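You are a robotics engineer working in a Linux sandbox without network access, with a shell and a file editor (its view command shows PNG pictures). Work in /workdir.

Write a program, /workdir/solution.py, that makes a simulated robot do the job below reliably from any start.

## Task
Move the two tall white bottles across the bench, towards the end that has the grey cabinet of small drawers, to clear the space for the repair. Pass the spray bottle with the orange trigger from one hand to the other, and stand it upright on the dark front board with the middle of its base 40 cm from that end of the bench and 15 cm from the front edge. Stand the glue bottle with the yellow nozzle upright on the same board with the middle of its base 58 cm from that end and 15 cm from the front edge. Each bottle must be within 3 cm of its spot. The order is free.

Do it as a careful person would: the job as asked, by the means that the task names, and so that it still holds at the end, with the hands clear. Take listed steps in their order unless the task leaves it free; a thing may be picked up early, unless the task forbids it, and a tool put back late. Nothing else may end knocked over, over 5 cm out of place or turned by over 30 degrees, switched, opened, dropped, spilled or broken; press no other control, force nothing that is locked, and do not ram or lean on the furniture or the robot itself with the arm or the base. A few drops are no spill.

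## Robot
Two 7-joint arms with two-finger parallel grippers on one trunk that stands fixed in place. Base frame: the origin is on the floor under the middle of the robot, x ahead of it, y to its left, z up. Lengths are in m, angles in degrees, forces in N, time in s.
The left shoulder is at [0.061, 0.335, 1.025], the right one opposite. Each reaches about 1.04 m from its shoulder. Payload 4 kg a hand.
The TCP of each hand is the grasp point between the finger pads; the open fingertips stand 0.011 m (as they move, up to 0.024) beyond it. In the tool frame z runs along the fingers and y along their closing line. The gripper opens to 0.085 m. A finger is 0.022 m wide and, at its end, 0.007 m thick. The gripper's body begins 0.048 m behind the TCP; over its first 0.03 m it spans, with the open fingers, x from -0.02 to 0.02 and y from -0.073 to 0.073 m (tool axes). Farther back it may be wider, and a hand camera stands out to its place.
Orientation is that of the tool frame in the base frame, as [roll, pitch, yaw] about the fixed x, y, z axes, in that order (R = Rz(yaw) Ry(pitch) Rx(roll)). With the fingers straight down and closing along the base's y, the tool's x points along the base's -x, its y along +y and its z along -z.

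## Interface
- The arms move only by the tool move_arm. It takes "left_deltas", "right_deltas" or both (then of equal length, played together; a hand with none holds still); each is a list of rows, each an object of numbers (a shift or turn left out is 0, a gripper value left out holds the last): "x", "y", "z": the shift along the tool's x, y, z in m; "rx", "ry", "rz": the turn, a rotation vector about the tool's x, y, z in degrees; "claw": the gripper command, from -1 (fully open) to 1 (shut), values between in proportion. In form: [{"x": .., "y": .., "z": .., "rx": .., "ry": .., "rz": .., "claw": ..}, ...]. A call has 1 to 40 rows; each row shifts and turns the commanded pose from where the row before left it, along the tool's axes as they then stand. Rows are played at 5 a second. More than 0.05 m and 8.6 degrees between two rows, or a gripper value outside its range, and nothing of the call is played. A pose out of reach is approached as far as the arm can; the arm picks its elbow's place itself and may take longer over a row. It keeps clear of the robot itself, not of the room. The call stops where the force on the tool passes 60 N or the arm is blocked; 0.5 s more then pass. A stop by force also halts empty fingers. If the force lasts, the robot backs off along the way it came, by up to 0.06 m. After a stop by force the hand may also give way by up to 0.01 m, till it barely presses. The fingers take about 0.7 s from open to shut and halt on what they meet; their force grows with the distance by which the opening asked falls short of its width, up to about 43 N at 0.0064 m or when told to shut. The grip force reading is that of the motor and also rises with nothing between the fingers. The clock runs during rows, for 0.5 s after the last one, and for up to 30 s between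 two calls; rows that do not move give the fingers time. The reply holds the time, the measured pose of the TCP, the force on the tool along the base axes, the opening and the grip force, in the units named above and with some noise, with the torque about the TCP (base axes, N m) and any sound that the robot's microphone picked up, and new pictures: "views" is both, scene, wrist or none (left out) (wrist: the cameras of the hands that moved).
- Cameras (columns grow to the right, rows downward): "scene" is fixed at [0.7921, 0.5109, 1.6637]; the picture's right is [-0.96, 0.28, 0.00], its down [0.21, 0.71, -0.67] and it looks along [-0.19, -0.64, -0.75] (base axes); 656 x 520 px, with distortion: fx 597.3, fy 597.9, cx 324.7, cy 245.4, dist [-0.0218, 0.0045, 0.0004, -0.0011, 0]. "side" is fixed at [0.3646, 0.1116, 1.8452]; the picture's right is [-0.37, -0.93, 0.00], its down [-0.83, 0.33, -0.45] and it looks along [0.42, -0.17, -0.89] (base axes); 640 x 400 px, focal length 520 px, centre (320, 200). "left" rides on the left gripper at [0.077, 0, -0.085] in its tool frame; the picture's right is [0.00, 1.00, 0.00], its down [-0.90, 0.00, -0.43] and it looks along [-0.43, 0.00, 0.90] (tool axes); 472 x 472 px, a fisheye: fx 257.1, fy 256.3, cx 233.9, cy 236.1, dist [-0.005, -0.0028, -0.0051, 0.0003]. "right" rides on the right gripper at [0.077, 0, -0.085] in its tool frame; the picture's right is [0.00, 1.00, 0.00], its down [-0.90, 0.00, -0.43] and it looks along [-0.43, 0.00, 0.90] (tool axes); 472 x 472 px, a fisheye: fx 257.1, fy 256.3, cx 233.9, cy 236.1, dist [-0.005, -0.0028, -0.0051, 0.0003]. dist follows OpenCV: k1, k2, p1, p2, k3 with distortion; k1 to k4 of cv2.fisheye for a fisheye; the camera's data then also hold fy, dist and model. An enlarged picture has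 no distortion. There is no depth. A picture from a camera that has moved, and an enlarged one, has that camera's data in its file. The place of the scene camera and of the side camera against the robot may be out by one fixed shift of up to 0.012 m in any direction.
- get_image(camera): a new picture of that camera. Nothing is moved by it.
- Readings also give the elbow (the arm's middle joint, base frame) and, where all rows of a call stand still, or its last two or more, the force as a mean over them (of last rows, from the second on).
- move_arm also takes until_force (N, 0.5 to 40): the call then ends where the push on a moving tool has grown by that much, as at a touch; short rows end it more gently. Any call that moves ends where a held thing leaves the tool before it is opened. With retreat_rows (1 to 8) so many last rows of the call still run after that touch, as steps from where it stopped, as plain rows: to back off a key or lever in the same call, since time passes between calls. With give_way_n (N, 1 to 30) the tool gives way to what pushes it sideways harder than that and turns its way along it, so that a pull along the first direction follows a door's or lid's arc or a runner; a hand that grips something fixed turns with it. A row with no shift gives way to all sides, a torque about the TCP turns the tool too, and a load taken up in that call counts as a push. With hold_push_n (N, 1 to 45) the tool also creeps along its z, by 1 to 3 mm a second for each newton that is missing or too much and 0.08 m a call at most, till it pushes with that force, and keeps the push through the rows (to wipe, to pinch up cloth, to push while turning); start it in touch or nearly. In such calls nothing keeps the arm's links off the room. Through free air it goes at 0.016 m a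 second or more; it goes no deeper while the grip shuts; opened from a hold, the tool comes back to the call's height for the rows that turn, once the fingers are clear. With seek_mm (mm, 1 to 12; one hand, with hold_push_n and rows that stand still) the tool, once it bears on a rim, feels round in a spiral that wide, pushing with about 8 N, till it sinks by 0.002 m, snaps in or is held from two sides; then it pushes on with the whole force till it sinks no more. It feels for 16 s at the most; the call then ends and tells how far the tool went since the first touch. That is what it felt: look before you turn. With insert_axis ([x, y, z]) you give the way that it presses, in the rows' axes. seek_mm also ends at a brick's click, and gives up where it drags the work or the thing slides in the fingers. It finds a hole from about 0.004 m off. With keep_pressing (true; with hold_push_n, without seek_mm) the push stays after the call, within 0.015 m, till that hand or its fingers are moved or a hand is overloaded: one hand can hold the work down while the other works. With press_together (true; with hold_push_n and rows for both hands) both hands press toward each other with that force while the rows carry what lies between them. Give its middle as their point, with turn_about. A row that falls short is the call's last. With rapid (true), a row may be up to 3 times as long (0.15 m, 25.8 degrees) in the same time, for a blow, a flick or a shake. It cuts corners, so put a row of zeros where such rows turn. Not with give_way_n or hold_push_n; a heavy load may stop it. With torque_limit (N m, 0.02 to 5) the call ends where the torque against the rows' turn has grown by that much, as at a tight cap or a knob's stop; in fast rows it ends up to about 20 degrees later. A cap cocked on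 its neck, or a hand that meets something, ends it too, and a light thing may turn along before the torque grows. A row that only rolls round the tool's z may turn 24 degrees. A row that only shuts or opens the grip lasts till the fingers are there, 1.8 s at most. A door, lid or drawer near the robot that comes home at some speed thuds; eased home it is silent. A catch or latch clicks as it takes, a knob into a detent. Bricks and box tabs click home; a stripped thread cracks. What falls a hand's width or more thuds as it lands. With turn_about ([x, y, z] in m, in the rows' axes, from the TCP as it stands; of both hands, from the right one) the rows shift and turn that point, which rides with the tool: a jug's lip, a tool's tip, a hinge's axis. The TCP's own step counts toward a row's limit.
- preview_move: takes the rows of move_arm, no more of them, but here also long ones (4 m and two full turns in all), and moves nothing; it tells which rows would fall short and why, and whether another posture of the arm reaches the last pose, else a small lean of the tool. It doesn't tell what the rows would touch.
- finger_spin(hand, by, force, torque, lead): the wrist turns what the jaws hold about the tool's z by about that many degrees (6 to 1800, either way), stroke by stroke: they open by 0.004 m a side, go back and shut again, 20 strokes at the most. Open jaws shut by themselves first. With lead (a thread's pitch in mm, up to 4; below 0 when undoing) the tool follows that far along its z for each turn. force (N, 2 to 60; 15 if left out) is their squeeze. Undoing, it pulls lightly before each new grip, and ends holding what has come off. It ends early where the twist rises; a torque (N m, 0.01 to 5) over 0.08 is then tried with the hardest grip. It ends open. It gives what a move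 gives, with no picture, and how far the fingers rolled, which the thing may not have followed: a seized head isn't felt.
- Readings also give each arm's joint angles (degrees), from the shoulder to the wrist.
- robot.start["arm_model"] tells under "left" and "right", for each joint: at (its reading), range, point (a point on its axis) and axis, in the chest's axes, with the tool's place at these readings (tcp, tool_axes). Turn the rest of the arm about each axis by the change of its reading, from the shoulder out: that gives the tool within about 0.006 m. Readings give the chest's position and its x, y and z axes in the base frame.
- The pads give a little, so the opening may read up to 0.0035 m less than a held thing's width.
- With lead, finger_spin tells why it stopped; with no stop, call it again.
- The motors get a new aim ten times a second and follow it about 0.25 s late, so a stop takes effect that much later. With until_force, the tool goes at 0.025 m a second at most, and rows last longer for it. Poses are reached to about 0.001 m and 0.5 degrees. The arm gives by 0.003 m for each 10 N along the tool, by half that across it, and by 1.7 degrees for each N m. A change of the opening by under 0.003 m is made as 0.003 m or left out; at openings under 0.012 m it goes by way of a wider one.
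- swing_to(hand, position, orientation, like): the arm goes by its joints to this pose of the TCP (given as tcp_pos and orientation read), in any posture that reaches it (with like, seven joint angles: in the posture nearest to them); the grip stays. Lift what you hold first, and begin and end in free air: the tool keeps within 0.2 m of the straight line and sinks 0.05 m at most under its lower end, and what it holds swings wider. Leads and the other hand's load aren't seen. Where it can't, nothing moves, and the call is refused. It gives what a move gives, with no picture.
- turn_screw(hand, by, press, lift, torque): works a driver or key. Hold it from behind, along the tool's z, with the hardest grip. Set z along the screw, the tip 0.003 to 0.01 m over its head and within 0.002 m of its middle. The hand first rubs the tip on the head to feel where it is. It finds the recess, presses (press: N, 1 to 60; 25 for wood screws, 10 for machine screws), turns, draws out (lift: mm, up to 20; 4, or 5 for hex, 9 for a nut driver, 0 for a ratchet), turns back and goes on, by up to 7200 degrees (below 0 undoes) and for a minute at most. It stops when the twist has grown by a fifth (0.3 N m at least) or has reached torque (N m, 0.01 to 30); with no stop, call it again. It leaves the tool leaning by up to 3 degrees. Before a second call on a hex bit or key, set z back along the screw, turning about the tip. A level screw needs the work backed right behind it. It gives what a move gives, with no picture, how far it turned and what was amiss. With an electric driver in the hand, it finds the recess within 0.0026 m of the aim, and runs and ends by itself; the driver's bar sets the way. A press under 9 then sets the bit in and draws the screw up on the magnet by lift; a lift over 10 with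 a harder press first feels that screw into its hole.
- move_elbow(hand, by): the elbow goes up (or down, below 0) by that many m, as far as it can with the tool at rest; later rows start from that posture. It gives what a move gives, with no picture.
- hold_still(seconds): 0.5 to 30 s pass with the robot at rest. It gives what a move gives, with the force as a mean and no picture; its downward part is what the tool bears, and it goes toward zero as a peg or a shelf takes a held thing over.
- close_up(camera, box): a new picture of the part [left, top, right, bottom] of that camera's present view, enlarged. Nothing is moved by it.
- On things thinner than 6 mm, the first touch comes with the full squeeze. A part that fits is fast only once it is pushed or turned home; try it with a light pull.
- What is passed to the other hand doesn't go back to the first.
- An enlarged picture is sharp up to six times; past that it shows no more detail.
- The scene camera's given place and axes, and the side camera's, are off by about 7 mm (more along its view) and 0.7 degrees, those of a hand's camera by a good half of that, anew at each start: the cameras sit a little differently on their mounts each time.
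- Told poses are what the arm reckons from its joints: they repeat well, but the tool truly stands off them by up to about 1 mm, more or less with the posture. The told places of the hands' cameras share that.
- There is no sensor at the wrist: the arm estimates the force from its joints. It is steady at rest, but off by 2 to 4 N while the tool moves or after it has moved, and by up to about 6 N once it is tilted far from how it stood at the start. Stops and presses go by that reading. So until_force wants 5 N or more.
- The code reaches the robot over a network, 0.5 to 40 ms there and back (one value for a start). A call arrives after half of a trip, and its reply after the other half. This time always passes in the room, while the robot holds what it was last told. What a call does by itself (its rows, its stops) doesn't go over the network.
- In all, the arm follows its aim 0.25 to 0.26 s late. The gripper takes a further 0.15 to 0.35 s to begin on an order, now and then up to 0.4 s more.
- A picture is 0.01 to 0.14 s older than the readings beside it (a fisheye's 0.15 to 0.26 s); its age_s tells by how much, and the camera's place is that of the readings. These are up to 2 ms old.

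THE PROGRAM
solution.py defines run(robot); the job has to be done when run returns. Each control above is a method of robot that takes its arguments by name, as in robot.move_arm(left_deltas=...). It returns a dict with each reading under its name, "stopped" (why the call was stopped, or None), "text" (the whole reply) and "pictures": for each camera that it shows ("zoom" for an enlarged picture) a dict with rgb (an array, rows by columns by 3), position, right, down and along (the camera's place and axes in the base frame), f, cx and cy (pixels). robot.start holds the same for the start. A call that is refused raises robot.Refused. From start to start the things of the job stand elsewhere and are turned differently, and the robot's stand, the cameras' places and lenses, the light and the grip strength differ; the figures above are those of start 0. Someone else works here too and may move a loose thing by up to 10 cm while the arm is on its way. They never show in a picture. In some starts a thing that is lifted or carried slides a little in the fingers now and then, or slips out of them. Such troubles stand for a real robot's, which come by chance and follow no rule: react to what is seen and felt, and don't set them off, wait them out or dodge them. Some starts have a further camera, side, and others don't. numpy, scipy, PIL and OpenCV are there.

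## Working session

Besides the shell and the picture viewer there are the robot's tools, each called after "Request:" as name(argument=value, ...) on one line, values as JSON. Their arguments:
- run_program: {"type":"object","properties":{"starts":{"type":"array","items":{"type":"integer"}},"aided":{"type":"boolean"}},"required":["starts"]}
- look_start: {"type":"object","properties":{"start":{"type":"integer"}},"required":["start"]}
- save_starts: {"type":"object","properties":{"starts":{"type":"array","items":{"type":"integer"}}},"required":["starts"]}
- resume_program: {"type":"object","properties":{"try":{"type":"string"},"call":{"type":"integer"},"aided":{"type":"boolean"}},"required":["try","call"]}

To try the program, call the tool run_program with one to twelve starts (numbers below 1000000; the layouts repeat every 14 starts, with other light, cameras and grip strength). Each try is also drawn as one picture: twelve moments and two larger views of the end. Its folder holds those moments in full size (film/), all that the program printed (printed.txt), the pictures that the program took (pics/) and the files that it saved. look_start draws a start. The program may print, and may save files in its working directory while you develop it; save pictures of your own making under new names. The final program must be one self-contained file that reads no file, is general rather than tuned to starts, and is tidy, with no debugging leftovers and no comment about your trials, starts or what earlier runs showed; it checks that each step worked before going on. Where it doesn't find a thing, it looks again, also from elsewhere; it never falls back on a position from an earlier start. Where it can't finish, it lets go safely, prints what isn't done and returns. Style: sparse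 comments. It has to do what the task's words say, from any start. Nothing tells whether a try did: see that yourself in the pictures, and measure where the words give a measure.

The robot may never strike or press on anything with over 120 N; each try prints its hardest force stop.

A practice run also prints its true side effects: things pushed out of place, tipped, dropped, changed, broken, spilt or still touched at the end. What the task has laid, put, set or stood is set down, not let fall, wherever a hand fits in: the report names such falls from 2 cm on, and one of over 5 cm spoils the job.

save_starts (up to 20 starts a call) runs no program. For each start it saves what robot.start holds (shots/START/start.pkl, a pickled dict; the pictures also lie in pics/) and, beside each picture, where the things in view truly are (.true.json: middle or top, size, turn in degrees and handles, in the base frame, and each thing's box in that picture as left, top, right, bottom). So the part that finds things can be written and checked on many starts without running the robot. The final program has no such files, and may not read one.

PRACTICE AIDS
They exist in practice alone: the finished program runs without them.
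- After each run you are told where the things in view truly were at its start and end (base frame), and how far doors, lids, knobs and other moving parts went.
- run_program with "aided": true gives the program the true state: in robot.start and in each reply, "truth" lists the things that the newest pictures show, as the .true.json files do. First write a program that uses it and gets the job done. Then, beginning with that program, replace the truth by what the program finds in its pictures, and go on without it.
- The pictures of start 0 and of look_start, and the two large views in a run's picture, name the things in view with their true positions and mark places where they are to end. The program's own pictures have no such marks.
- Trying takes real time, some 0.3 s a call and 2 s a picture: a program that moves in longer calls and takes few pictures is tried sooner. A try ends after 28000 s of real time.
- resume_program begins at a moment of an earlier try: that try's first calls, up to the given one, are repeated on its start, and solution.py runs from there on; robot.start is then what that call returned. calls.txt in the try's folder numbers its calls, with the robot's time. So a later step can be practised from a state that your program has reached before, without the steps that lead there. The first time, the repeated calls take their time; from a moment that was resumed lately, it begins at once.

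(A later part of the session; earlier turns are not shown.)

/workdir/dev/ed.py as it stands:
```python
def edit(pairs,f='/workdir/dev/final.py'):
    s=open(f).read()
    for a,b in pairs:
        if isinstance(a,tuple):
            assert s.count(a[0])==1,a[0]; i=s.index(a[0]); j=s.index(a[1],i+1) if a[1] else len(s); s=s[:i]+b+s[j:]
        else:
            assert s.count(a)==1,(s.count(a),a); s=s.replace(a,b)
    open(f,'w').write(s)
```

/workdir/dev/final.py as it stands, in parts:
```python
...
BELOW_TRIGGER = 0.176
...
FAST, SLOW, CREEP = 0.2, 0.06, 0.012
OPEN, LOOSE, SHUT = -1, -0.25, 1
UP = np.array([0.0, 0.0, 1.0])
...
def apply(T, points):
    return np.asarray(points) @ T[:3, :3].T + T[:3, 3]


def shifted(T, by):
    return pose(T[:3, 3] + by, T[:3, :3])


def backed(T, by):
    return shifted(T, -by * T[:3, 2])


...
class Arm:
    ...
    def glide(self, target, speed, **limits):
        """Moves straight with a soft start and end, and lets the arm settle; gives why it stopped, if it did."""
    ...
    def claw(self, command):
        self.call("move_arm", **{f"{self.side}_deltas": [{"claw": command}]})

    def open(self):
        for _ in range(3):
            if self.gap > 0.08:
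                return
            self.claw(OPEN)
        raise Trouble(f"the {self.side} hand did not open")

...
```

Request:
run_program(starts=[100,101,102,103,104,105,106,107,108,109,110,111])

```text
start 100: the program ran to its end; ended at 159 s after 154 calls; force stops 0; side effects: none; picture: runs/025_start100/film.png
truly, at the start (base frame, m): spray bottle middle [0.853, -0.275, 0.985], turned -90.0 degrees; bench front board top [0.78, -0.34, 0.85], turned -90.0 degrees; glue bottle middle [0.88, -0.159, 0.937], turned 121.0 degrees
truly, at the end (base frame, m): spray bottle middle [0.794, 0.277, 0.985], turned -55.0 degrees; bench front board top [0.78, -0.34, 0.85], turned -90.0 degrees; glue bottle middle [0.791, 0.101, 0.937], turned 137.0 degrees; spray bottle trigger middle [0.773, 0.307, 1.075], turned to -0.0 degrees (shut 0.0, open 20.0)
truly, parts that move: spray bottle trigger turns from 0 (shut) to 20 (open) degrees: -0 at the start, -0 to -0 on the way, -0 at the end; left stick yoke turns from -28 (shut) to 28 (open) degrees: 0.4 at the start, 0.4 to 0.4 on the way, 0.4 at the end; right stick yoke turns from -28 (shut) to 28 (open) degrees: 0.4 at the start, 0.4 to 0.4 on the way, 0.4 at the end; left control stick turns from 0 (shut) to 28 (open) degrees: 0 at the start, 0 to 0 on the way, 0 at the end; yellow toggle switch turns from -14 (shut) to 14 (open) degrees: 14 at the start, 14 to 14 on the way, 14 at the end; right control stick turns from 0 (shut) to 28 (open) degrees: 0 at the start, 0 to 0 on the way, 0 at the end; aerial tip slides from 0 (shut) to 145 (open) mm: -0 at the start, -0 to -0 on the way, -0 at the end; lamp knob turns from 0 (shut) to 90 (open) degrees: 90 at the start, 90 to 90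 on the way, 90 at the end

start 101: the program ran to its end; ended at 148 s after 148 calls; force stops 0; side effects: none; picture: runs/025_start101/film.png
truly, at the start (base frame, m): spray bottle middle [0.726, -0.196, 0.985], turned -90.0 degrees; bench front board top [0.73, -0.34, 0.85], turned -90.0 degrees; glue bottle middle [0.76, -0.086, 0.937], turned 148.0 degrees; spray bottle trigger middle [0.726, -0.159, 1.075], turned to -0.0 degrees (shut 0.0, open 20.0)
truly, at the end (base frame, m): spray bottle middle [0.742, 0.278, 0.985], turned -55.0 degrees; bench front board top [0.73, -0.34, 0.85], turned -90.0 degrees; glue bottle middle [0.741, 0.096, 0.937], turned 141.0 degrees; spray bottle trigger middle [0.721, 0.308, 1.075], turned to -0.0 degrees (shut 0.0, open 20.0)
truly, parts that move: spray bottle trigger turns from 0 (shut) to 20 (open) degrees: -0 at the start, -0 to -0 on the way, -0 at the end; left control stick turns from 0 (shut) to 28 (open) degrees: 0 at the start, 0 to 0 on the way, 0 at the end; right stick yoke turns from -28 (shut) to 28 (open) degrees: 0.4 at the start, 0.4 to 0.4 on the way, 0.4 at the end; left stick yoke turns from -28 (shut) to 28 (open) degrees: 0.4 at the start, 0.4 to 0.4 on the way, 0.4 at the end; right control stick turns from 0 (shut) to 28 (open) degrees: 0 at the start, 0 to 0 on the way, 0 at the end; yellow toggle switch turns from -14 (shut) to 14 (open) degrees: 14 at the start, 14 to 14 on the way, 14 at the end; aerial tip slides from 0 (shut) to 145 (open) mm: -0 at the start, -0 to -0 on the way, -0 at the end

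start 102: the program ran to its end; ended at 217 s after 216 calls; force stops 0; side effects: none; picture: runs/025_start102/film.png
truly, at the start (base frame, m): spray bottle middle [0.733, -0.34, 0.985], turned -90.0 degrees; bench front board top [0.73, -0.34, 0.85], turned -90.0 degrees; glue bottle middle [0.696, -0.097, 0.937], turned -137.0 degrees
truly, at the end (base frame, m): spray bottle middle [0.744, 0.282, 0.985], turned -55.0 degrees; bench front board top [0.73, -0.34, 0.85], turned -90.0 degrees; glue bottle middle [0.741, 0.097, 0.937], turned -144.0 degrees; spray bottle trigger middle [0.723, 0.312, 1.075], turned to -0.0 degrees (shut 0.0, open 20.0)
truly, parts that move: spray bottle trigger turns from 0 (shut) to 20 (open) degrees: -0 at the start, -0 to -0 on the way, -0 at the end; left stick yoke turns from -28 (shut) to 28 (open) degrees: 0.4 at the start, 0.4 to 0.4 on the way, 0.4 at the end; left control stick turns from 0 (shut) to 28 (open) degrees: 0 at the start, 0 to 0 on the way, 0 at the end; right stick yoke turns from -28 (shut) to 28 (open) degrees: 0.4 at the start, 0.4 to 0.4 on the way, 0.4 at the end; right control stick turns from 0 (shut) to 28 (open) degrees: 0 at the start, 0 to 0 on the way, 0 at the end; yellow toggle switch turns from -14 (shut) to 14 (open) degrees: 14 at the start, 14 to 14 on the way, 14 at the end
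Setback: the glue bottle has slid in the right hand. | Setback: the glue bottle has slid in the right hand.

start 103: the program ran to its end; ended at 155 s after 151 calls; force stops 0; side effects: none; picture: runs/025_start103/film.png
truly, at the start (base frame, m): spray bottle middle [0.722, -0.357, 0.985], turned -90.0 degrees; bench front board top [0.73, -0.34, 0.85], turned -90.0 degrees; glue bottle middle [0.721, -0.123, 0.937], turned -122.0 degrees
truly, at the end (base frame, m): spray bottle middle [0.744, 0.28, 0.985], turned -55.0 degrees; bench front board top [0.73, -0.34, 0.85], turned -90.0 degrees; glue bottle middle [0.74, 0.1, 0.937], turned -139.0 degrees; spray bottle trigger middle [0.723, 0.31, 1.075], turned to -0.0 degrees (shut 0.0, open 20.0)
truly, parts that move: spray bottle trigger turns from 0 (shut) to 20 (open) degrees: -0 at the start, -0 to -0 on the way, -0 at the end; left stick yoke turns from -28 (shut) to 28 (open) degrees: 0.4 at the start, 0.4 to 0.4 on the way, 0.4 at the end; right stick yoke turns from -28 (shut) to 28 (open) degrees: 0.4 at the start, 0.4 to 0.4 on the way, 0.4 at the end; right control stick turns from 0 (shut) to 28 (open) degrees: 0 at the start, 0 to 0 on the way, 0 at the end; left control stick turns from 0 (shut) to 28 (open) degrees: 0 at the start, 0 to 0 on the way, 0 at the end; yellow toggle switch turns from -14 (shut) to 14 (open) degrees: 14 at the start, 14 to 14 on the way, 14 at the end; aerial tip slides from 0 (shut) to 145 (open) mm: -0 at the start, -0 to -0 on the way, -0 at the end; red toggle switch turns from -14 (shut) to 14 (open) degrees: 14 at the start, 14 to 14 on the way, 14 at the end

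start 104: the program ran to its end; ended at 165 s after 154 calls; force stops 0; side effects: none; picture: runs/025_start104/film.png
truly, at the start (base frame, m): spray bottle middle [0.712, -0.396, 0.985], turned -90.0 degrees; bench front board top [0.68, -0.34, 0.85], turned -90.0 degrees; glue bottle middle [0.708, -0.124, 0.937], turned 50.0 degrees
truly, at the end (base frame, m): spray bottle middle [0.689, 0.282, 0.985], turned -55.0 degrees; bench front board top [0.68, -0.34, 0.85], turned -90.0 degrees; glue bottle middle [0.688, 0.1, 0.937], turned 32.0 degrees; spray bottle trigger middle [0.669, 0.312, 1.075], turned to -0.0 degrees (shut 0.0, open 20.0); pliers middle [0.882, 0.353, 0.858], turned 10.0 degrees
truly, parts that move: spray bottle trigger turns from 0 (shut) to 20 (open) degrees: -0 at the start, -0 to -0 on the way, -0 at the end; left stick yoke turns from -28 (shut) to 28 (open) degrees: 0.4 at the start, 0.4 to 0.4 on the way, 0.4 at the end; left control stick turns from 0 (shut) to 28 (open) degrees: 0 at the start, 0 to 0 on the way, 0 at the end; right stick yoke turns from -28 (shut) to 28 (open) degrees: 0.4 at the start, 0.4 to 0.4 on the way, 0.4 at the end; right control stick turns from 0 (shut) to 28 (open) degrees: 0 at the start, 0 to 0 on the way, 0 at the end; yellow toggle switch turns from -14 (shut) to 14 (open) degrees: 14 at the start, 14 to 14 on the way, 14 at the end; aerial tip slides from 0 (shut) to 145 (open) mm: -0 at the start, -0 to -0 on the way, -0 at the end; red toggle switch turns from -14 (shut) to 14 (open) degrees: 14 at the start, 14 to 14 on the way, 14 at the end

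start 105: the program ran to its end; ended at 177 s after 158 calls; force stops 0; side effects: none; picture: runs/025_start105/film.png
truly, at the start (base frame, m): spray bottle middle [0.786, -0.454, 0.985], turned -90.0 degrees; bench front board top [0.73, -0.39, 0.85], turned -90.0 degrees; glue bottle middle [0.765, -0.175, 0.937], turned -86.0 degrees
truly, at the end (base frame, m): spray bottle middle [0.741, 0.233, 0.985], turned -55.0 degrees; bench front board top [0.73, -0.39, 0.85], turned -90.0 degrees; glue bottle middle [0.743, 0.049, 0.937], turned -133.0 degrees; spray bottle trigger middle [0.72, 0.263, 1.075], turned to -0.0 degrees (shut 0.0, open 20.0)
truly, parts that move: spray bottle trigger turns from 0 (shut) to 20 (open) degrees: -0 at the start, -0 to -0 on the way, -0 at the end; right stick yoke turns from -28 (shut) to 28 (open) degrees: 0.4 at the start, 0.4 to 0.4 on the way, 0.4 at the end; right control stick turns from 0 (shut) to 28 (open) degrees: 0 at the start, 0 to 0 on the way, 0 at the end; left stick yoke turns from -28 (shut) to 28 (open) degrees: 0.4 at the start, 0.4 to 0.4 on the way, 0.4 at the end; left control stick turns from 0 (shut) to 28 (open) degrees: 0 at the start, 0 to 0 on the way, 0 at the end; yellow toggle switch turns from -14 (shut) to 14 (open) degrees: 14 at the start, 14 to 14 on the way, 14 at the end; aerial tip slides from 0 (shut) to 145 (open) mm: -0 at the start, -0 to -0 on the way, -0 at the end; red toggle switch turns from -14 (shut) to 14 (open) degrees: 14 at the start, 14 to 14 on the way, 14 at the end

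start 106: the program ran to its end; ended at 167 s after 160 calls; force stops 0; side effects: none; picture: runs/025_start106/film.png
truly, at the start (base frame, m): spray bottle middle [0.808, -0.399, 0.985], turned -90.0 degrees; bench front board top [0.73, -0.34, 0.85], turned -90.0 degrees; glue bottle middle [0.782, -0.127, 0.937], turned 88.0 degrees
truly, at the end (base frame, m): spray bottle middle [0.74, 0.283, 0.985], turned -56.0 degrees; bench front board top [0.73, -0.34, 0.85], turned -90.0 degrees; glue bottle middle [0.736, 0.098, 0.937], turned 43.0 degrees; spray bottle trigger middle [0.719, 0.313, 1.075], turned to -0.0 degrees (shut 0.0, open 20.0)
truly, parts that move: spray bottle trigger turns from 0 (shut) to 20 (open) degrees: -0 at the start, -0 to -0 on the way, -0 at the end; left stick yoke turns from -28 (shut) to 28 (open) degrees: 0.4 at the start, 0.4 to 0.4 on the way, 0.4 at the end; left control stick turns from 0 (shut) to 28 (open) degrees: 0 at the start, 0 to 0 on the way, 0 at the end; right stick yoke turns from -28 (shut) to 28 (open) degrees: 0.4 at the start, 0.4 to 0.4 on the way, 0.4 at the end; right control stick turns from 0 (shut) to 28 (open) degrees: 0 at the start, 0 to 0 on the way, 0 at the end; yellow toggle switch turns from -14 (shut) to 14 (open) degrees: 14 at the start, 14 to 14 on the way, 14 at the end; aerial tip slides from 0 (shut) to 145 (open) mm: -0 at the start, -0 to -0 on the way, -0 at the end; red toggle switch turns from -14 (shut) to 14 (open) degrees: 14 at the start, 14 to 14 on the way, 14 at the end

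start 107: the program ran to its end; ended at 155 s after 154 calls; force stops 0; side effects: none; picture: runs/025_start107/film.png
truly, at the start (base frame, m): spray bottle middle [0.755, -0.289, 0.985], turned -90.0 degrees; bench front board top [0.73, -0.29, 0.85], turned -90.0 degrees; glue bottle middle [0.745, -0.095, 0.937], turned -113.0 degrees
truly, at the end (base frame, m): spray bottle middle [0.743, 0.328, 0.985], turned -55.0 degrees; bench front board top [0.73, -0.29, 0.85], turned -90.0 degrees; glue bottle middle [0.739, 0.147, 0.937], turned -145.0 degrees; spray bottle trigger middle [0.722, 0.358, 1.075], turned to -0.0 degrees (shut 0.0, open 20.0)
truly, parts that move: spray bottle trigger turns from 0 (shut) to 20 (open) degrees: -0 at the start, -0 to -0 on the way, -0 at the end; left stick yoke turns from -28 (shut) to 28 (open) degrees: 0.4 at the start, 0.4 to 0.4 on the way, 0.4 at the end; right stick yoke turns from -28 (shut) to 28 (open) degrees: 0.4 at the start, 0.4 to 0.4 on the way, 0.4 at the end; right control stick turns from 0 (shut) to 28 (open) degrees: 0 at the start, 0 to 0 on the way, 0 at the end; left control stick turns from 0 (shut) to 28 (open) degrees: 0 at the start, 0 to 0 on the way, 0 at the end; yellow toggle switch turns from -14 (shut) to 14 (open) degrees: 14 at the start, 14 to 14 on the way, 14 at the end; red toggle switch turns from -14 (shut) to 14 (open) degrees: 14 at the start, 14 to 14 on the way, 14 at the end

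start 108: the program ran to its end; ended at 193 s after 197 calls; force stops 0; side effects: none; picture: runs/025_start108/film.png
truly, at the start (base frame, m): spray bottle middle [0.853, -0.423, 0.985], turned -90.0 degrees; bench front board top [0.78, -0.39, 0.85], turned -90.0 degrees; glue bottle middle [0.865, -0.209, 0.937], turned -71.0 degrees
truly, at the end (base frame, m): spray bottle middle [0.789, 0.229, 0.985], turned -54.0 degrees; bench front board top [0.78, -0.39, 0.85], turned -90.0 degrees; glue bottle middle [0.79, 0.05, 0.937], turned -42.0 degrees; spray bottle trigger middle [0.768, 0.259, 1.075], turned to -0.0 degrees (shut 0.0, open 20.0)
truly, parts that move: spray bottle trigger turns from 0 (shut) to 20 (open) degrees: -0 at the start, -0 to -0 on the way, -0 at the end; left stick yoke turns from -28 (shut) to 28 (open) degrees: 0.4 at the start, 0.4 to 0.4 on the way, 0.4 at the end; left control stick turns from 0 (shut) to 28 (open) degrees: 0 at the start, 0 to 0 on the way, 0 at the end; right stick yoke turns from -28 (shut) to 28 (open) degrees: 0.4 at the start, 0.4 to 0.4 on the way, 0.4 at the end; right control stick turns from 0 (shut) to 28 (open) degrees: 0 at the start, 0 to 0 on the way, 0 at the end; yellow toggle switch turns from -14 (shut) to 14 (open) degrees: 14 at the start, 14 to 14 on the way, 14 at the end; aerial tip slides from 0 (shut) to 145 (open) mm: -0 at the start, -0 to -0 on the way, -0 at the end; red toggle switch turns from -14 (shut) to 14 (open) degrees: 14 at the start, 14 to 14 on the way, 14 at the end
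Setback: the spray bottle has slid in the right hand.

start 109: the program ran to its end; ended at 312 s after 307 calls; force stops 0; side effects: none; picture: runs/025_start109/film.png
truly, at the start (base frame, m): spray bottle middle [0.718, -0.248, 0.985], turned -90.0 degrees; bench front board top [0.68, -0.34, 0.85], turned -90.0 degrees; glue bottle middle [0.695, -0.11, 0.937], turned 5.0 degrees
truly, at the end (base frame, m): spray bottle middle [0.689, 0.285, 0.985], turned -55.0 degrees; bench front board top [0.68, -0.34, 0.85], turned -90.0 degrees; glue bottle middle [0.687, 0.1, 0.937], turned 34.0 degrees; spray bottle trigger middle [0.668, 0.315, 1.075], turned to -0.0 degrees (shut 0.0, open 20.0); pliers middle [0.882, 0.352, 0.858], turned 10.0 degrees
truly, parts that move: spray bottle trigger turns from 0 (shut) to 20 (open) degrees: -0 at the start, -0 to -0 on the way, -0 at the end; left stick yoke turns from -28 (shut) to 28 (open) degrees: 0.4 at the start, 0.4 to 0.4 on the way, 0.4 at the end; left control stick turns from 0 (shut) to 28 (open) degrees: 0 at the start, 0 to 0 on the way, 0 at the end; right stick yoke turns from -28 (shut) to 28 (open) degrees: 0.4 at the start, 0.4 to 0.4 on the way, 0.4 at the end; right control stick turns from 0 (shut) to 28 (open) degrees: 0 at the start, 0 to 0 on the way, 0 at the end; yellow toggle switch turns from -14 (shut) to 14 (open) degrees: 14 at the start, 14 to 14 on the way, 14 at the end; aerial tip slides from 0 (shut) to 145 (open) mm: -0 at the start, -0 to -0 on the way, -0 at the end; lamp knob turns from 0 (shut) to 90 (open) degrees: 90 at the start, 90 to 90 on the way, 90 at the end
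Setback: the spray bottle has slid in the right hand. | Setback: the glue bottle has slid in the right hand. | Setback: the glue bottle has slid in the right hand. | Setback: the glue bottle has slid in the right hand.

start 110: the program ran to its end; ended at 229 s after 228 calls; force stops 0; side effects: none; picture: runs/025_start110/film.png
truly, at the start (base frame, m): spray bottle middle [0.731, -0.253, 0.985], turned -90.0 degrees; bench front board top [0.73, -0.29, 0.85], turned -90.0 degrees; glue bottle middle [0.735, -0.116, 0.937], turned -105.0 degrees
truly, at the end (base frame, m): spray bottle middle [0.74, 0.327, 0.985], turned -55.0 degrees; bench front board top [0.73, -0.29, 0.85], turned -90.0 degrees; glue bottle middle [0.738, 0.146, 0.937], turned -144.0 degrees; spray bottle trigger middle [0.719, 0.356, 1.075], turned to -0.0 degrees (shut 0.0, open 20.0)
truly, parts that move: spray bottle trigger turns from 0 (shut) to 20 (open) degrees: -0 at the start, -0 to -0 on the way, -0 at the end; left stick yoke turns from -28 (shut) to 28 (open) degrees: 0.4 at the start, 0.4 to 0.4 on the way, 0.4 at the end; left control stick turns from 0 (shut) to 28 (open) degrees: 0 at the start, 0 to 0 on the way, 0 at the end; right stick yoke turns from -28 (shut) to 28 (open) degrees: 0.4 at the start, 0.4 to 0.4 on the way, 0.4 at the end; yellow toggle switch turns from -14 (shut) to 14 (open) degrees: 14 at the start, 14 to 14 on the way, 14 at the end; right control stick turns from 0 (shut) to 28 (open) degrees: 0 at the start, 0 to 0 on the way, 0 at the end; red toggle switch turns from -14 (shut) to 14 (open) degrees: 14 at the start, 14 to 14 on the way, 14 at the end
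Setback: the spray bottle has slid in the right hand. | Setback: the glue bottle has slid in the right hand.

start 111: the program ran to its end; ended at 163 s after 159 calls; force stops 0; side effects: none; picture: runs/025_start111/film.png
truly, at the start (base frame, m): spray bottle middle [0.713, -0.306, 0.985], turned -90.0 degrees; bench front board top [0.68, -0.29, 0.85], turned -90.0 degrees; glue bottle middle [0.679, -0.039, 0.937], turned -26.0 degrees
truly, at the end (base frame, m): spray bottle middle [0.694, 0.331, 0.985], turned -55.0 degrees; bench front board top [0.68, -0.29, 0.85], turned -90.0 degrees; glue bottle middle [0.692, 0.15, 0.937], turned -40.0 degrees; spray bottle trigger middle [0.672, 0.361, 1.075], turned to -0.0 degrees (shut 0.0, open 20.0); pliers middle [0.882, 0.402, 0.858], turned 10.0 degrees
truly, parts that move: spray bottle trigger turns from 0 (shut) to 20 (open) degrees: -0 at the start, -0 to -0 on the way, -0 at the end; left stick yoke turns from -28 (shut) to 28 (open) degrees: 0.4 at the start, 0.4 to 0.4 on the way, 0.4 at the end; left control stick turns from 0 (shut) to 28 (open) degrees: 0 at the start, 0 to 0 on the way, 0 at the end; yellow toggle switch turns from -14 (shut) to 14 (open) degrees: 14 at the start, 14 to 14 on the way, 14 at the end; right stick yoke turns from -28 (shut) to 28 (open) degrees: 0.4 at the start, 0.4 to 0.4 on the way, 0.4 at the end
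```

```bash
cd /workdir; cat > dev/slides.py <<'E'
import sys,glob,re
for d in sorted(glob.glob(f'/workdir/runs/{sys.argv[1]}*')):
    L=[re.sub(' +',' ',l.rstrip()) for l in open(d+'/log.txt')]
    for i,l in enumerate(L):
        if l.startswith('Setback'):
            print('==',d.split('/')[-1],l[:100])
            held=[x for x in L[:i] if re.search(r'OBS\d+ \w+ \w+ (left|right)',x)][-2:]
            for x in held: print(x[:125])
            mv=[x for x in L[:i] if ' move_' in x][-1]; print(' ',re.sub(r'\[[- 0-9]*\] ?$','',mv)[:120])
            nm=held[-1].split()[1] if held else 'spra'
            for x in [x for x in L[i:] if re.search(rf'OBS\d+ {nm}',x)][1:3]: print('   after',x[:125])
E
python3 dev/slides.py 025
```

```text
== 025_start102 Setback: the glue bottle has slid in the right hand.
 OBS52 spra seen left [0.68] [0.743 0.279 0.851] yaw -54 tilt 0.1 rel [0. 0.001 0. ] 0.7s
 OBS64 glue seen right [0.79] [ 0.697 -0.097 0.855] yaw -143 tilt 0.4 rel [-0.016 -0. 0.011] 0.6s
  134.4 R move_ [ 0.694 -0.1 0.939] 37 20 F [-1.1, 0.1, -2.7] gap 0.04 19.7 
   after  OBS68 glue seen right [0.8] [ 0.698 -0.096 0.851] yaw -144 tilt 0.5 rel [-0.016 -0. 0.011] 0.6s
   after  OBS70 glue seen - [0.85] [ 0.697 -0.096 0.85 ] yaw -146 tilt 0.0 0.4s
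== 025_start102 Setback: the glue bottle has slid in the right hand.
 OBS68 glue seen right [0.8] [ 0.698 -0.096 0.851] yaw -144 tilt 0.5 rel [-0.016 -0. 0.011] 0.6s
 OBS80 glue seen right [0.71] [ 0.698 -0.095 0.851] yaw -147 tilt 1.8 rel [-0.024 -0.001 0.01 ] 0.6s
  160.5 R move_ [ 0.695 -0.097 0.942] 33 20 F [-0.1, -1.1, 2.0] gap 0.04 21.9 
   after  OBS84 glue seen right [0.69] [ 0.697 -0.096 0.851] yaw -147 tilt 1.1 rel [-0.024 -0. 0.01 ] 0.6s
   after  OBS86 glue seen - [0.83] [ 0.697 -0.097 0.85 ] yaw -149 tilt 0.0 0.5s
== 025_start108 Setback: the spray bottle has slid in the right hand.
 OBS24 spra seen right [0.78] [ 0.78 -0.182 0.873] yaw -77 tilt 3.7 rel [-0.002 -0. -0.001] 0.8s
 OBS26 spra seen right [0.72] [ 0.767 -0.146 0.871] yaw -101 tilt 1.9 rel [-0.002 -0.001 -0.022] 0.8s
  58.2 R move_ [ 0.773 -0.133 1.069] 62 -4 F [1.1, -2.7, -8.7] gap 0.03 29.1 
   after  OBS30 spra seen right [0.74] [ 0.767 -0.147 0.851] yaw -101 tilt 1.8 rel [-0.002 -0.001 -0.022] 0.8s
   after  OBS32 spra seen - [0.8] [ 0.774 -0.144 0.85 ] yaw -79 tilt 0.0 0.5s
== 025_start109 Setback: the spray bottle has slid in the right hand.
 OBS36 spra seen right [0.78] [0.67 0.101 0.872] yaw -70 tilt 3.8 rel [-0.003 -0. -0.012] 3.5s
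 OBS38 spra seen right [0.74] [0.67 0.099 0.872] yaw -70 tilt 3.4 rel [-0.002 -0. -0.012] 0.8s
  82.5 L move_ [0.664 0.094 1.021] -71 0 F [0.7, 2.4, 1.8] gap 0.0853 0.1 
   after  OBS42 spra seen right [0.79] [0.672 0.102 0.851] yaw -70 tilt 2.7 rel [-0.003 -0. -0.011] 3.6s
   after  OBS44 spra seen - [0.78] [0.669 0.101 0.85 ] yaw -66 tilt 0.0 0.5s
== 025_start109 Setback: the glue bottle has slid in the right hand.
 OBS76 spra seen left [0.7] [0.689 0.282 0.851] yaw -54 tilt 0.3 rel [-0. 0.001 0.002] 0.6s
 OBS88 glue seen right [0.79] [ 0.695 -0.109 0.85 ] yaw 1 tilt 0.4 rel [-0.022 -0. 0.014] 0.5s
  197.3 R move_ [ 0.69 -0.109 0.941] 3 20 F [1.0, -0.9, 2.7] gap 0.0397 35.9 
   after  OBS92 glue seen right [0.8] [ 0.697 -0.109 0.85 ] yaw 0 tilt 0.1 rel [-0.022 -0. 0.015] 0.5s
   after  OBS94 glue seen - [0.87] [ 0.695 -0.109 0.85 ] yaw 3 tilt 0.0 0.4s
== 025_start109 Setback: the glue bottle has slid in the right hand.
 OBS110 glue seen right [0.84] [0.692 0.049 0.875] yaw 26 tilt 0.9 rel [0.002 0. 0.006] 0.6s
 OBS112 glue seen right [0.71] [0.671 0.089 0.851] yaw 33 tilt 0.8 rel [-0.028 -0.001 -0.005] 0.6s
  234.6 R move_ [0.682 0.096 0.941] 35 20 F [2.7, -3.2, 4.3] gap 0.0397 29.8 
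   after  OBS116 glue seen right [0.7] [0.671 0.089 0.851] yaw 33 tilt 0.8 rel [-0.028 -0. -0.006] 0.6s
   after  OBS118 glue seen - [0.92] [0.67 0.088 0.85 ] yaw 36 tilt 0.0 0.5s
== 025_start109 Setback: the glue bottle has slid in the right hand.
 OBS116 glue seen right [0.7] [0.671 0.089 0.851] yaw 33 tilt 0.8 rel [-0.028 -0. -0.006] 0.6s
 OBS128 glue seen right [0.85] [0.671 0.089 0.85 ] yaw 36 tilt 0.4 rel [-0.023 -0. 0.013] 0.5s
  264.5 R move_ [0.667 0.086 0.941] 36 20 F [1.6, -3.8, -0.5] gap 0.0397 35.0 
   after  OBS132 glue seen right [0.82] [0.671 0.089 0.85 ] yaw 36 tilt 0.3 rel [-0.023 -0. 0.013] 0.5s
   after  OBS134 glue seen - [0.91] [0.67 0.089 0.85 ] yaw 38 tilt 0.0 0.5s
== 025_start110 Setback: the spray bottle has slid in the right hand.
 OBS12 spra seen right [0.76] [ 0.734 -0.249 0.873] yaw -90 tilt 2.3 rel [-0.002 -0. 0.003] 0.8s
 OBS14 spra seen right [0.83] [ 0.682 -0.258 0.872] yaw -85 tilt 2.4 rel [-0.003 -0. -0.013] 0.8s
  43.0 R move_ [ 0.686 -0.255 1.069] 51 -4 F [2.8, 2.7, -7.4] gap 0.0316 32.7 
   after  OBS18 spra seen right [0.73] [ 0.669 -0.273 0.85 ] yaw -113 tilt 0.6 rel [-0.002 -0.001 -0.024] 0.8s
   after  OBS20 spra seen - [0.8] [ 0.681 -0.268 0.85 ] yaw -89 tilt 0.0 0.5s
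== 025_start110 Setback: the glue bottle has slid in the right hand.
 OBS66 spra seen left [0.67] [0.742 0.329 0.852] yaw -56 tilt 3.2 rel [ 0. -0.001 -0.001] 0.7s
 OBS78 glue seen right [0.72] [ 0.735 -0.116 0.851] yaw 74 tilt 0.6 rel [-0.023 -0.001 0.012] 0.6s
  164.2 R move_ [ 0.735 -0.118 0.942] 74 20 F [3.4, 2.1, 0.6] gap 0.0391 40.4 
   after  OBS82 glue seen right [0.59, 0.59] [ 0.729 -0.13 0.852] yaw 69 tilt 2.8 rel [-0.029 -0.001 -0.006] 2.2s
   after  OBS84 glue seen - [0.83] [ 0.732 -0.128 0.85 ] yaw 73 tilt 0.0 0.5s
```

```bash
cd /workdir; f(){ grep -v "OBS.* $2" runs/$1/log.txt | grep -v preview | sed 's/\[[- 0-9]*\] \(stopped.\{12\}\)\?.*$/\1/;s/  */ /g' | cut -c1-135 | grep -m1 -B$4 -A$5 "$3"; echo; }; f 025_start108 glue "Setback" 5 14; f 025_start110 glue "Setback" 3 14; f 025_start110 spra "Setback: the glue" 3 11
```

```text
 OBS22 spra seen right [0.8] [ 0.776 -0.248 0.874] yaw -82 tilt 0.3 rel [-0.001 0. 0. ] 0.8s
55.2 R move_ [ 0.773 -0.192 1.069] 59 -4 F [1.3, -2.4, -9.0] gap 0.0293 42.3 
 OBS24 spra seen right [0.78] [ 0.78 -0.182 0.873] yaw -77 tilt 3.7 rel [-0.002 -0. -0.001] 0.8s
58.2 R move_ [ 0.773 -0.133 1.069] 62 -4 F [1.1, -2.7, -8.7] gap 0.03 29.1 
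 OBS26 spra seen right [0.72] [ 0.767 -0.146 0.871] yaw -101 tilt 1.9 rel [-0.002 -0.001 -0.022] 0.8s
Setback: the spray bottle has slid in the right hand.
>> let_go
 OBS28 spra seen right [0.72] [ 0.767 -0.147 0.871] yaw -101 tilt 1.8 rel [-0.003 -0.001 -0.022] 0.8s
>> set_down spray bottle 
61.1 R move_ [ 0.773 -0.133 1.058] 62 -4 F [1.3, -2.0, -7.0] gap 0.03 28.4 
63.4 R move_ [ 0.774 -0.133 1.048] 62 -4 F [2.0, -1.8, 1.1] gap 0.03 28.4 
 OBS30 spra seen right [0.74] [ 0.767 -0.147 0.851] yaw -101 tilt 1.8 rel [-0.002 -0.001 -0.022] 0.8s
66.2 R move_ [ 0.774 -0.133 1.048] 62 -4 F [1.8, -2.4, -0.6] gap 0.0543 0.1 
68.2 R move_ [ 0.771 -0.137 1.023] 62 -4 F [2.5, -3.6, 1.4] gap 0.054 1.0 
69.5 R move_ [ 0.771 -0.137 1.022] 62 -4 F [0.7, -2.4, 0.2] gap 0.0847 0.1 
70.7 R move_ [ 0.771 -0.136 1.019] 62 -4 F [0.8, -1.2, -0.9] gap 0.0847 0.1 
73.0 R move_ [ 0.715 -0.243 1.01 ] 62 -4 F [0.7, -1.0, -0.1] gap 0.0847 0.0 
 OBS32 spra seen - [0.8] [ 0.774 -0.144 0.85 ] yaw -79 tilt 0.0 0.5s
>> survey
77.0 R move_ [ 0.561 -0.459 1.2 ] 38 22 F [1.2, -0.1, -1.9] gap 0.0847 0.1 

>> carry spray bottle 
43.0 R move_ [ 0.686 -0.255 1.069] 51 -4 F [2.8, 2.7, -7.4] gap 0.0316 32.7 
 OBS14 spra seen right [0.83] [ 0.682 -0.258 0.872] yaw -85 tilt 2.4 rel [-0.003 -0. -0.013] 0.8s
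Setback: the spray bottle has slid in the right hand.
>> let_go
 OBS16 spra seen right [0.74] [ 0.669 -0.273 0.871] yaw -113 tilt 0.3 rel [-0.002 -0.001 -0.024] 0.8s
>> set_down spray bottle 
45.8 R move_ [ 0.686 -0.256 1.057] 50 -4 F [2.4, 2.4, -6.2] gap 0.0301 28.7 
48.6 R move_ [ 0.687 -0.256 1.048] 50 -4 F [2.7, 4.9, -2.9] gap 0.0301 28.3 stopped in row 9 (r
 OBS18 spra seen right [0.73] [ 0.669 -0.273 0.85 ] yaw -113 tilt 0.6 rel [-0.002 -0.001 -0.024] 0.8s
50.5 R move_ [ 0.686 -0.256 1.048] 50 -4 F [2.8, 2.9, 0.5] gap 0.0539 0.0 
52.4 R move_ [ 0.682 -0.26 1.025] 50 -4 F [2.9, 4.0, -0.2] gap 0.0536 0.0 
53.6 R move_ [ 0.682 -0.26 1.025] 50 -4 F [3.0, 3.9, -0.2] gap 0.0853 0.0 
54.7 R move_ [ 0.682 -0.26 1.022] 50 -4 F [2.5, 1.1, 0.1] gap 0.0853 0.0 
57.0 R move_ [ 0.606 -0.352 1.013] 50 -4 F [5.2, 2.4, -0.6] gap 0.0853 0.1 
 OBS20 spra seen - [0.8] [ 0.681 -0.268 0.85 ] yaw -89 tilt 0.0 0.5s
>> survey
59.9 R move_ [ 0.56 -0.46 1.2 ] 38 22 F [2.3, 3.5, -1.1] gap 0.0853 0.1 

162.9 R move_ [ 0.734 -0.119 0.916] 74 20 F [2.3, -0.8, -0.7] gap 0.0397 42.2 
164.2 R move_ [ 0.735 -0.118 0.942] 74 20 F [3.4, 2.1, 0.6] gap 0.0391 40.4 
 OBS78 glue seen right [0.72] [ 0.735 -0.116 0.851] yaw 74 tilt 0.6 rel [-0.023 -0.001 0.012] 0.6s
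Setback: the glue bottle has slid in the right hand.
>> let_go
 OBS80 glue seen right [0.55, 0.55] [ 0.729 -0.13 0.852] yaw 69 tilt 3.0 rel [-0.029 -0.001 -0.007] 1.9s
>> set_down glue bottle 
167.9 R move_ [ 0.735 -0.119 0.942] 74 20 F [3.0, 2.7, -0.4] gap 0.0387 41.8 
169.5 R move_ [ 0.734 -0.119 0.942] 74 20 F [1.5, 2.8, 7.4] gap 0.0387 41.3 
 OBS82 glue seen right [0.59, 0.59] [ 0.729 -0.13 0.852] yaw 69 tilt 2.8 rel [-0.029 -0.001 -0.006] 2.2s
173.8 R move_ [ 0.734 -0.119 0.942] 74 20 F [1.9, 1.9, 0.9] gap 0.0853 0.0 
175.9 R move_ [ 0.703 -0.229 0.976] 74 20 F [2.5, 1.3, -0.2] gap 0.0853 0.0 
177.1 R hold_ [ 0.703 -0.228 0.976] 74 20 F [2.4, 1.3, -0.2] gap 0.0853 0.1 
178.2 R hold_ [ 0.703 -0.228 0.976] 74 20 F [2.4, 1.4, -0.3] gap 0.0853 0.1 
179.3 R hold_ [ 0.703 -0.228 0.976] 74 20 F [2.4, 1.2, -0.2] gap 0.0853 0.1 
```

```bash
cd /workdir/dev && python3 - <<'E'
from ed import edit
edit([
("""            arm.claw(LOOSE)
            arm.glide(shifted(backed(arm.pose, 0.005), -too_high * UP), SLOW / 2, until_force=9)
""","""            too_deep = max(0, 0.005 - apply(bottle.in_hand, BELOW_TRIGGER * UP)[2])
            arm.claw(LOOSE)
            arm.glide(shifted(backed(arm.pose, too_deep), -too_high * UP), SLOW / 2, until_force=9)
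"""),
])
E
cd /workdir; cat dev/final.py dev/wrap.py > solution.py; python3 -m py_compile solution.py
```

```text
(no output)
```

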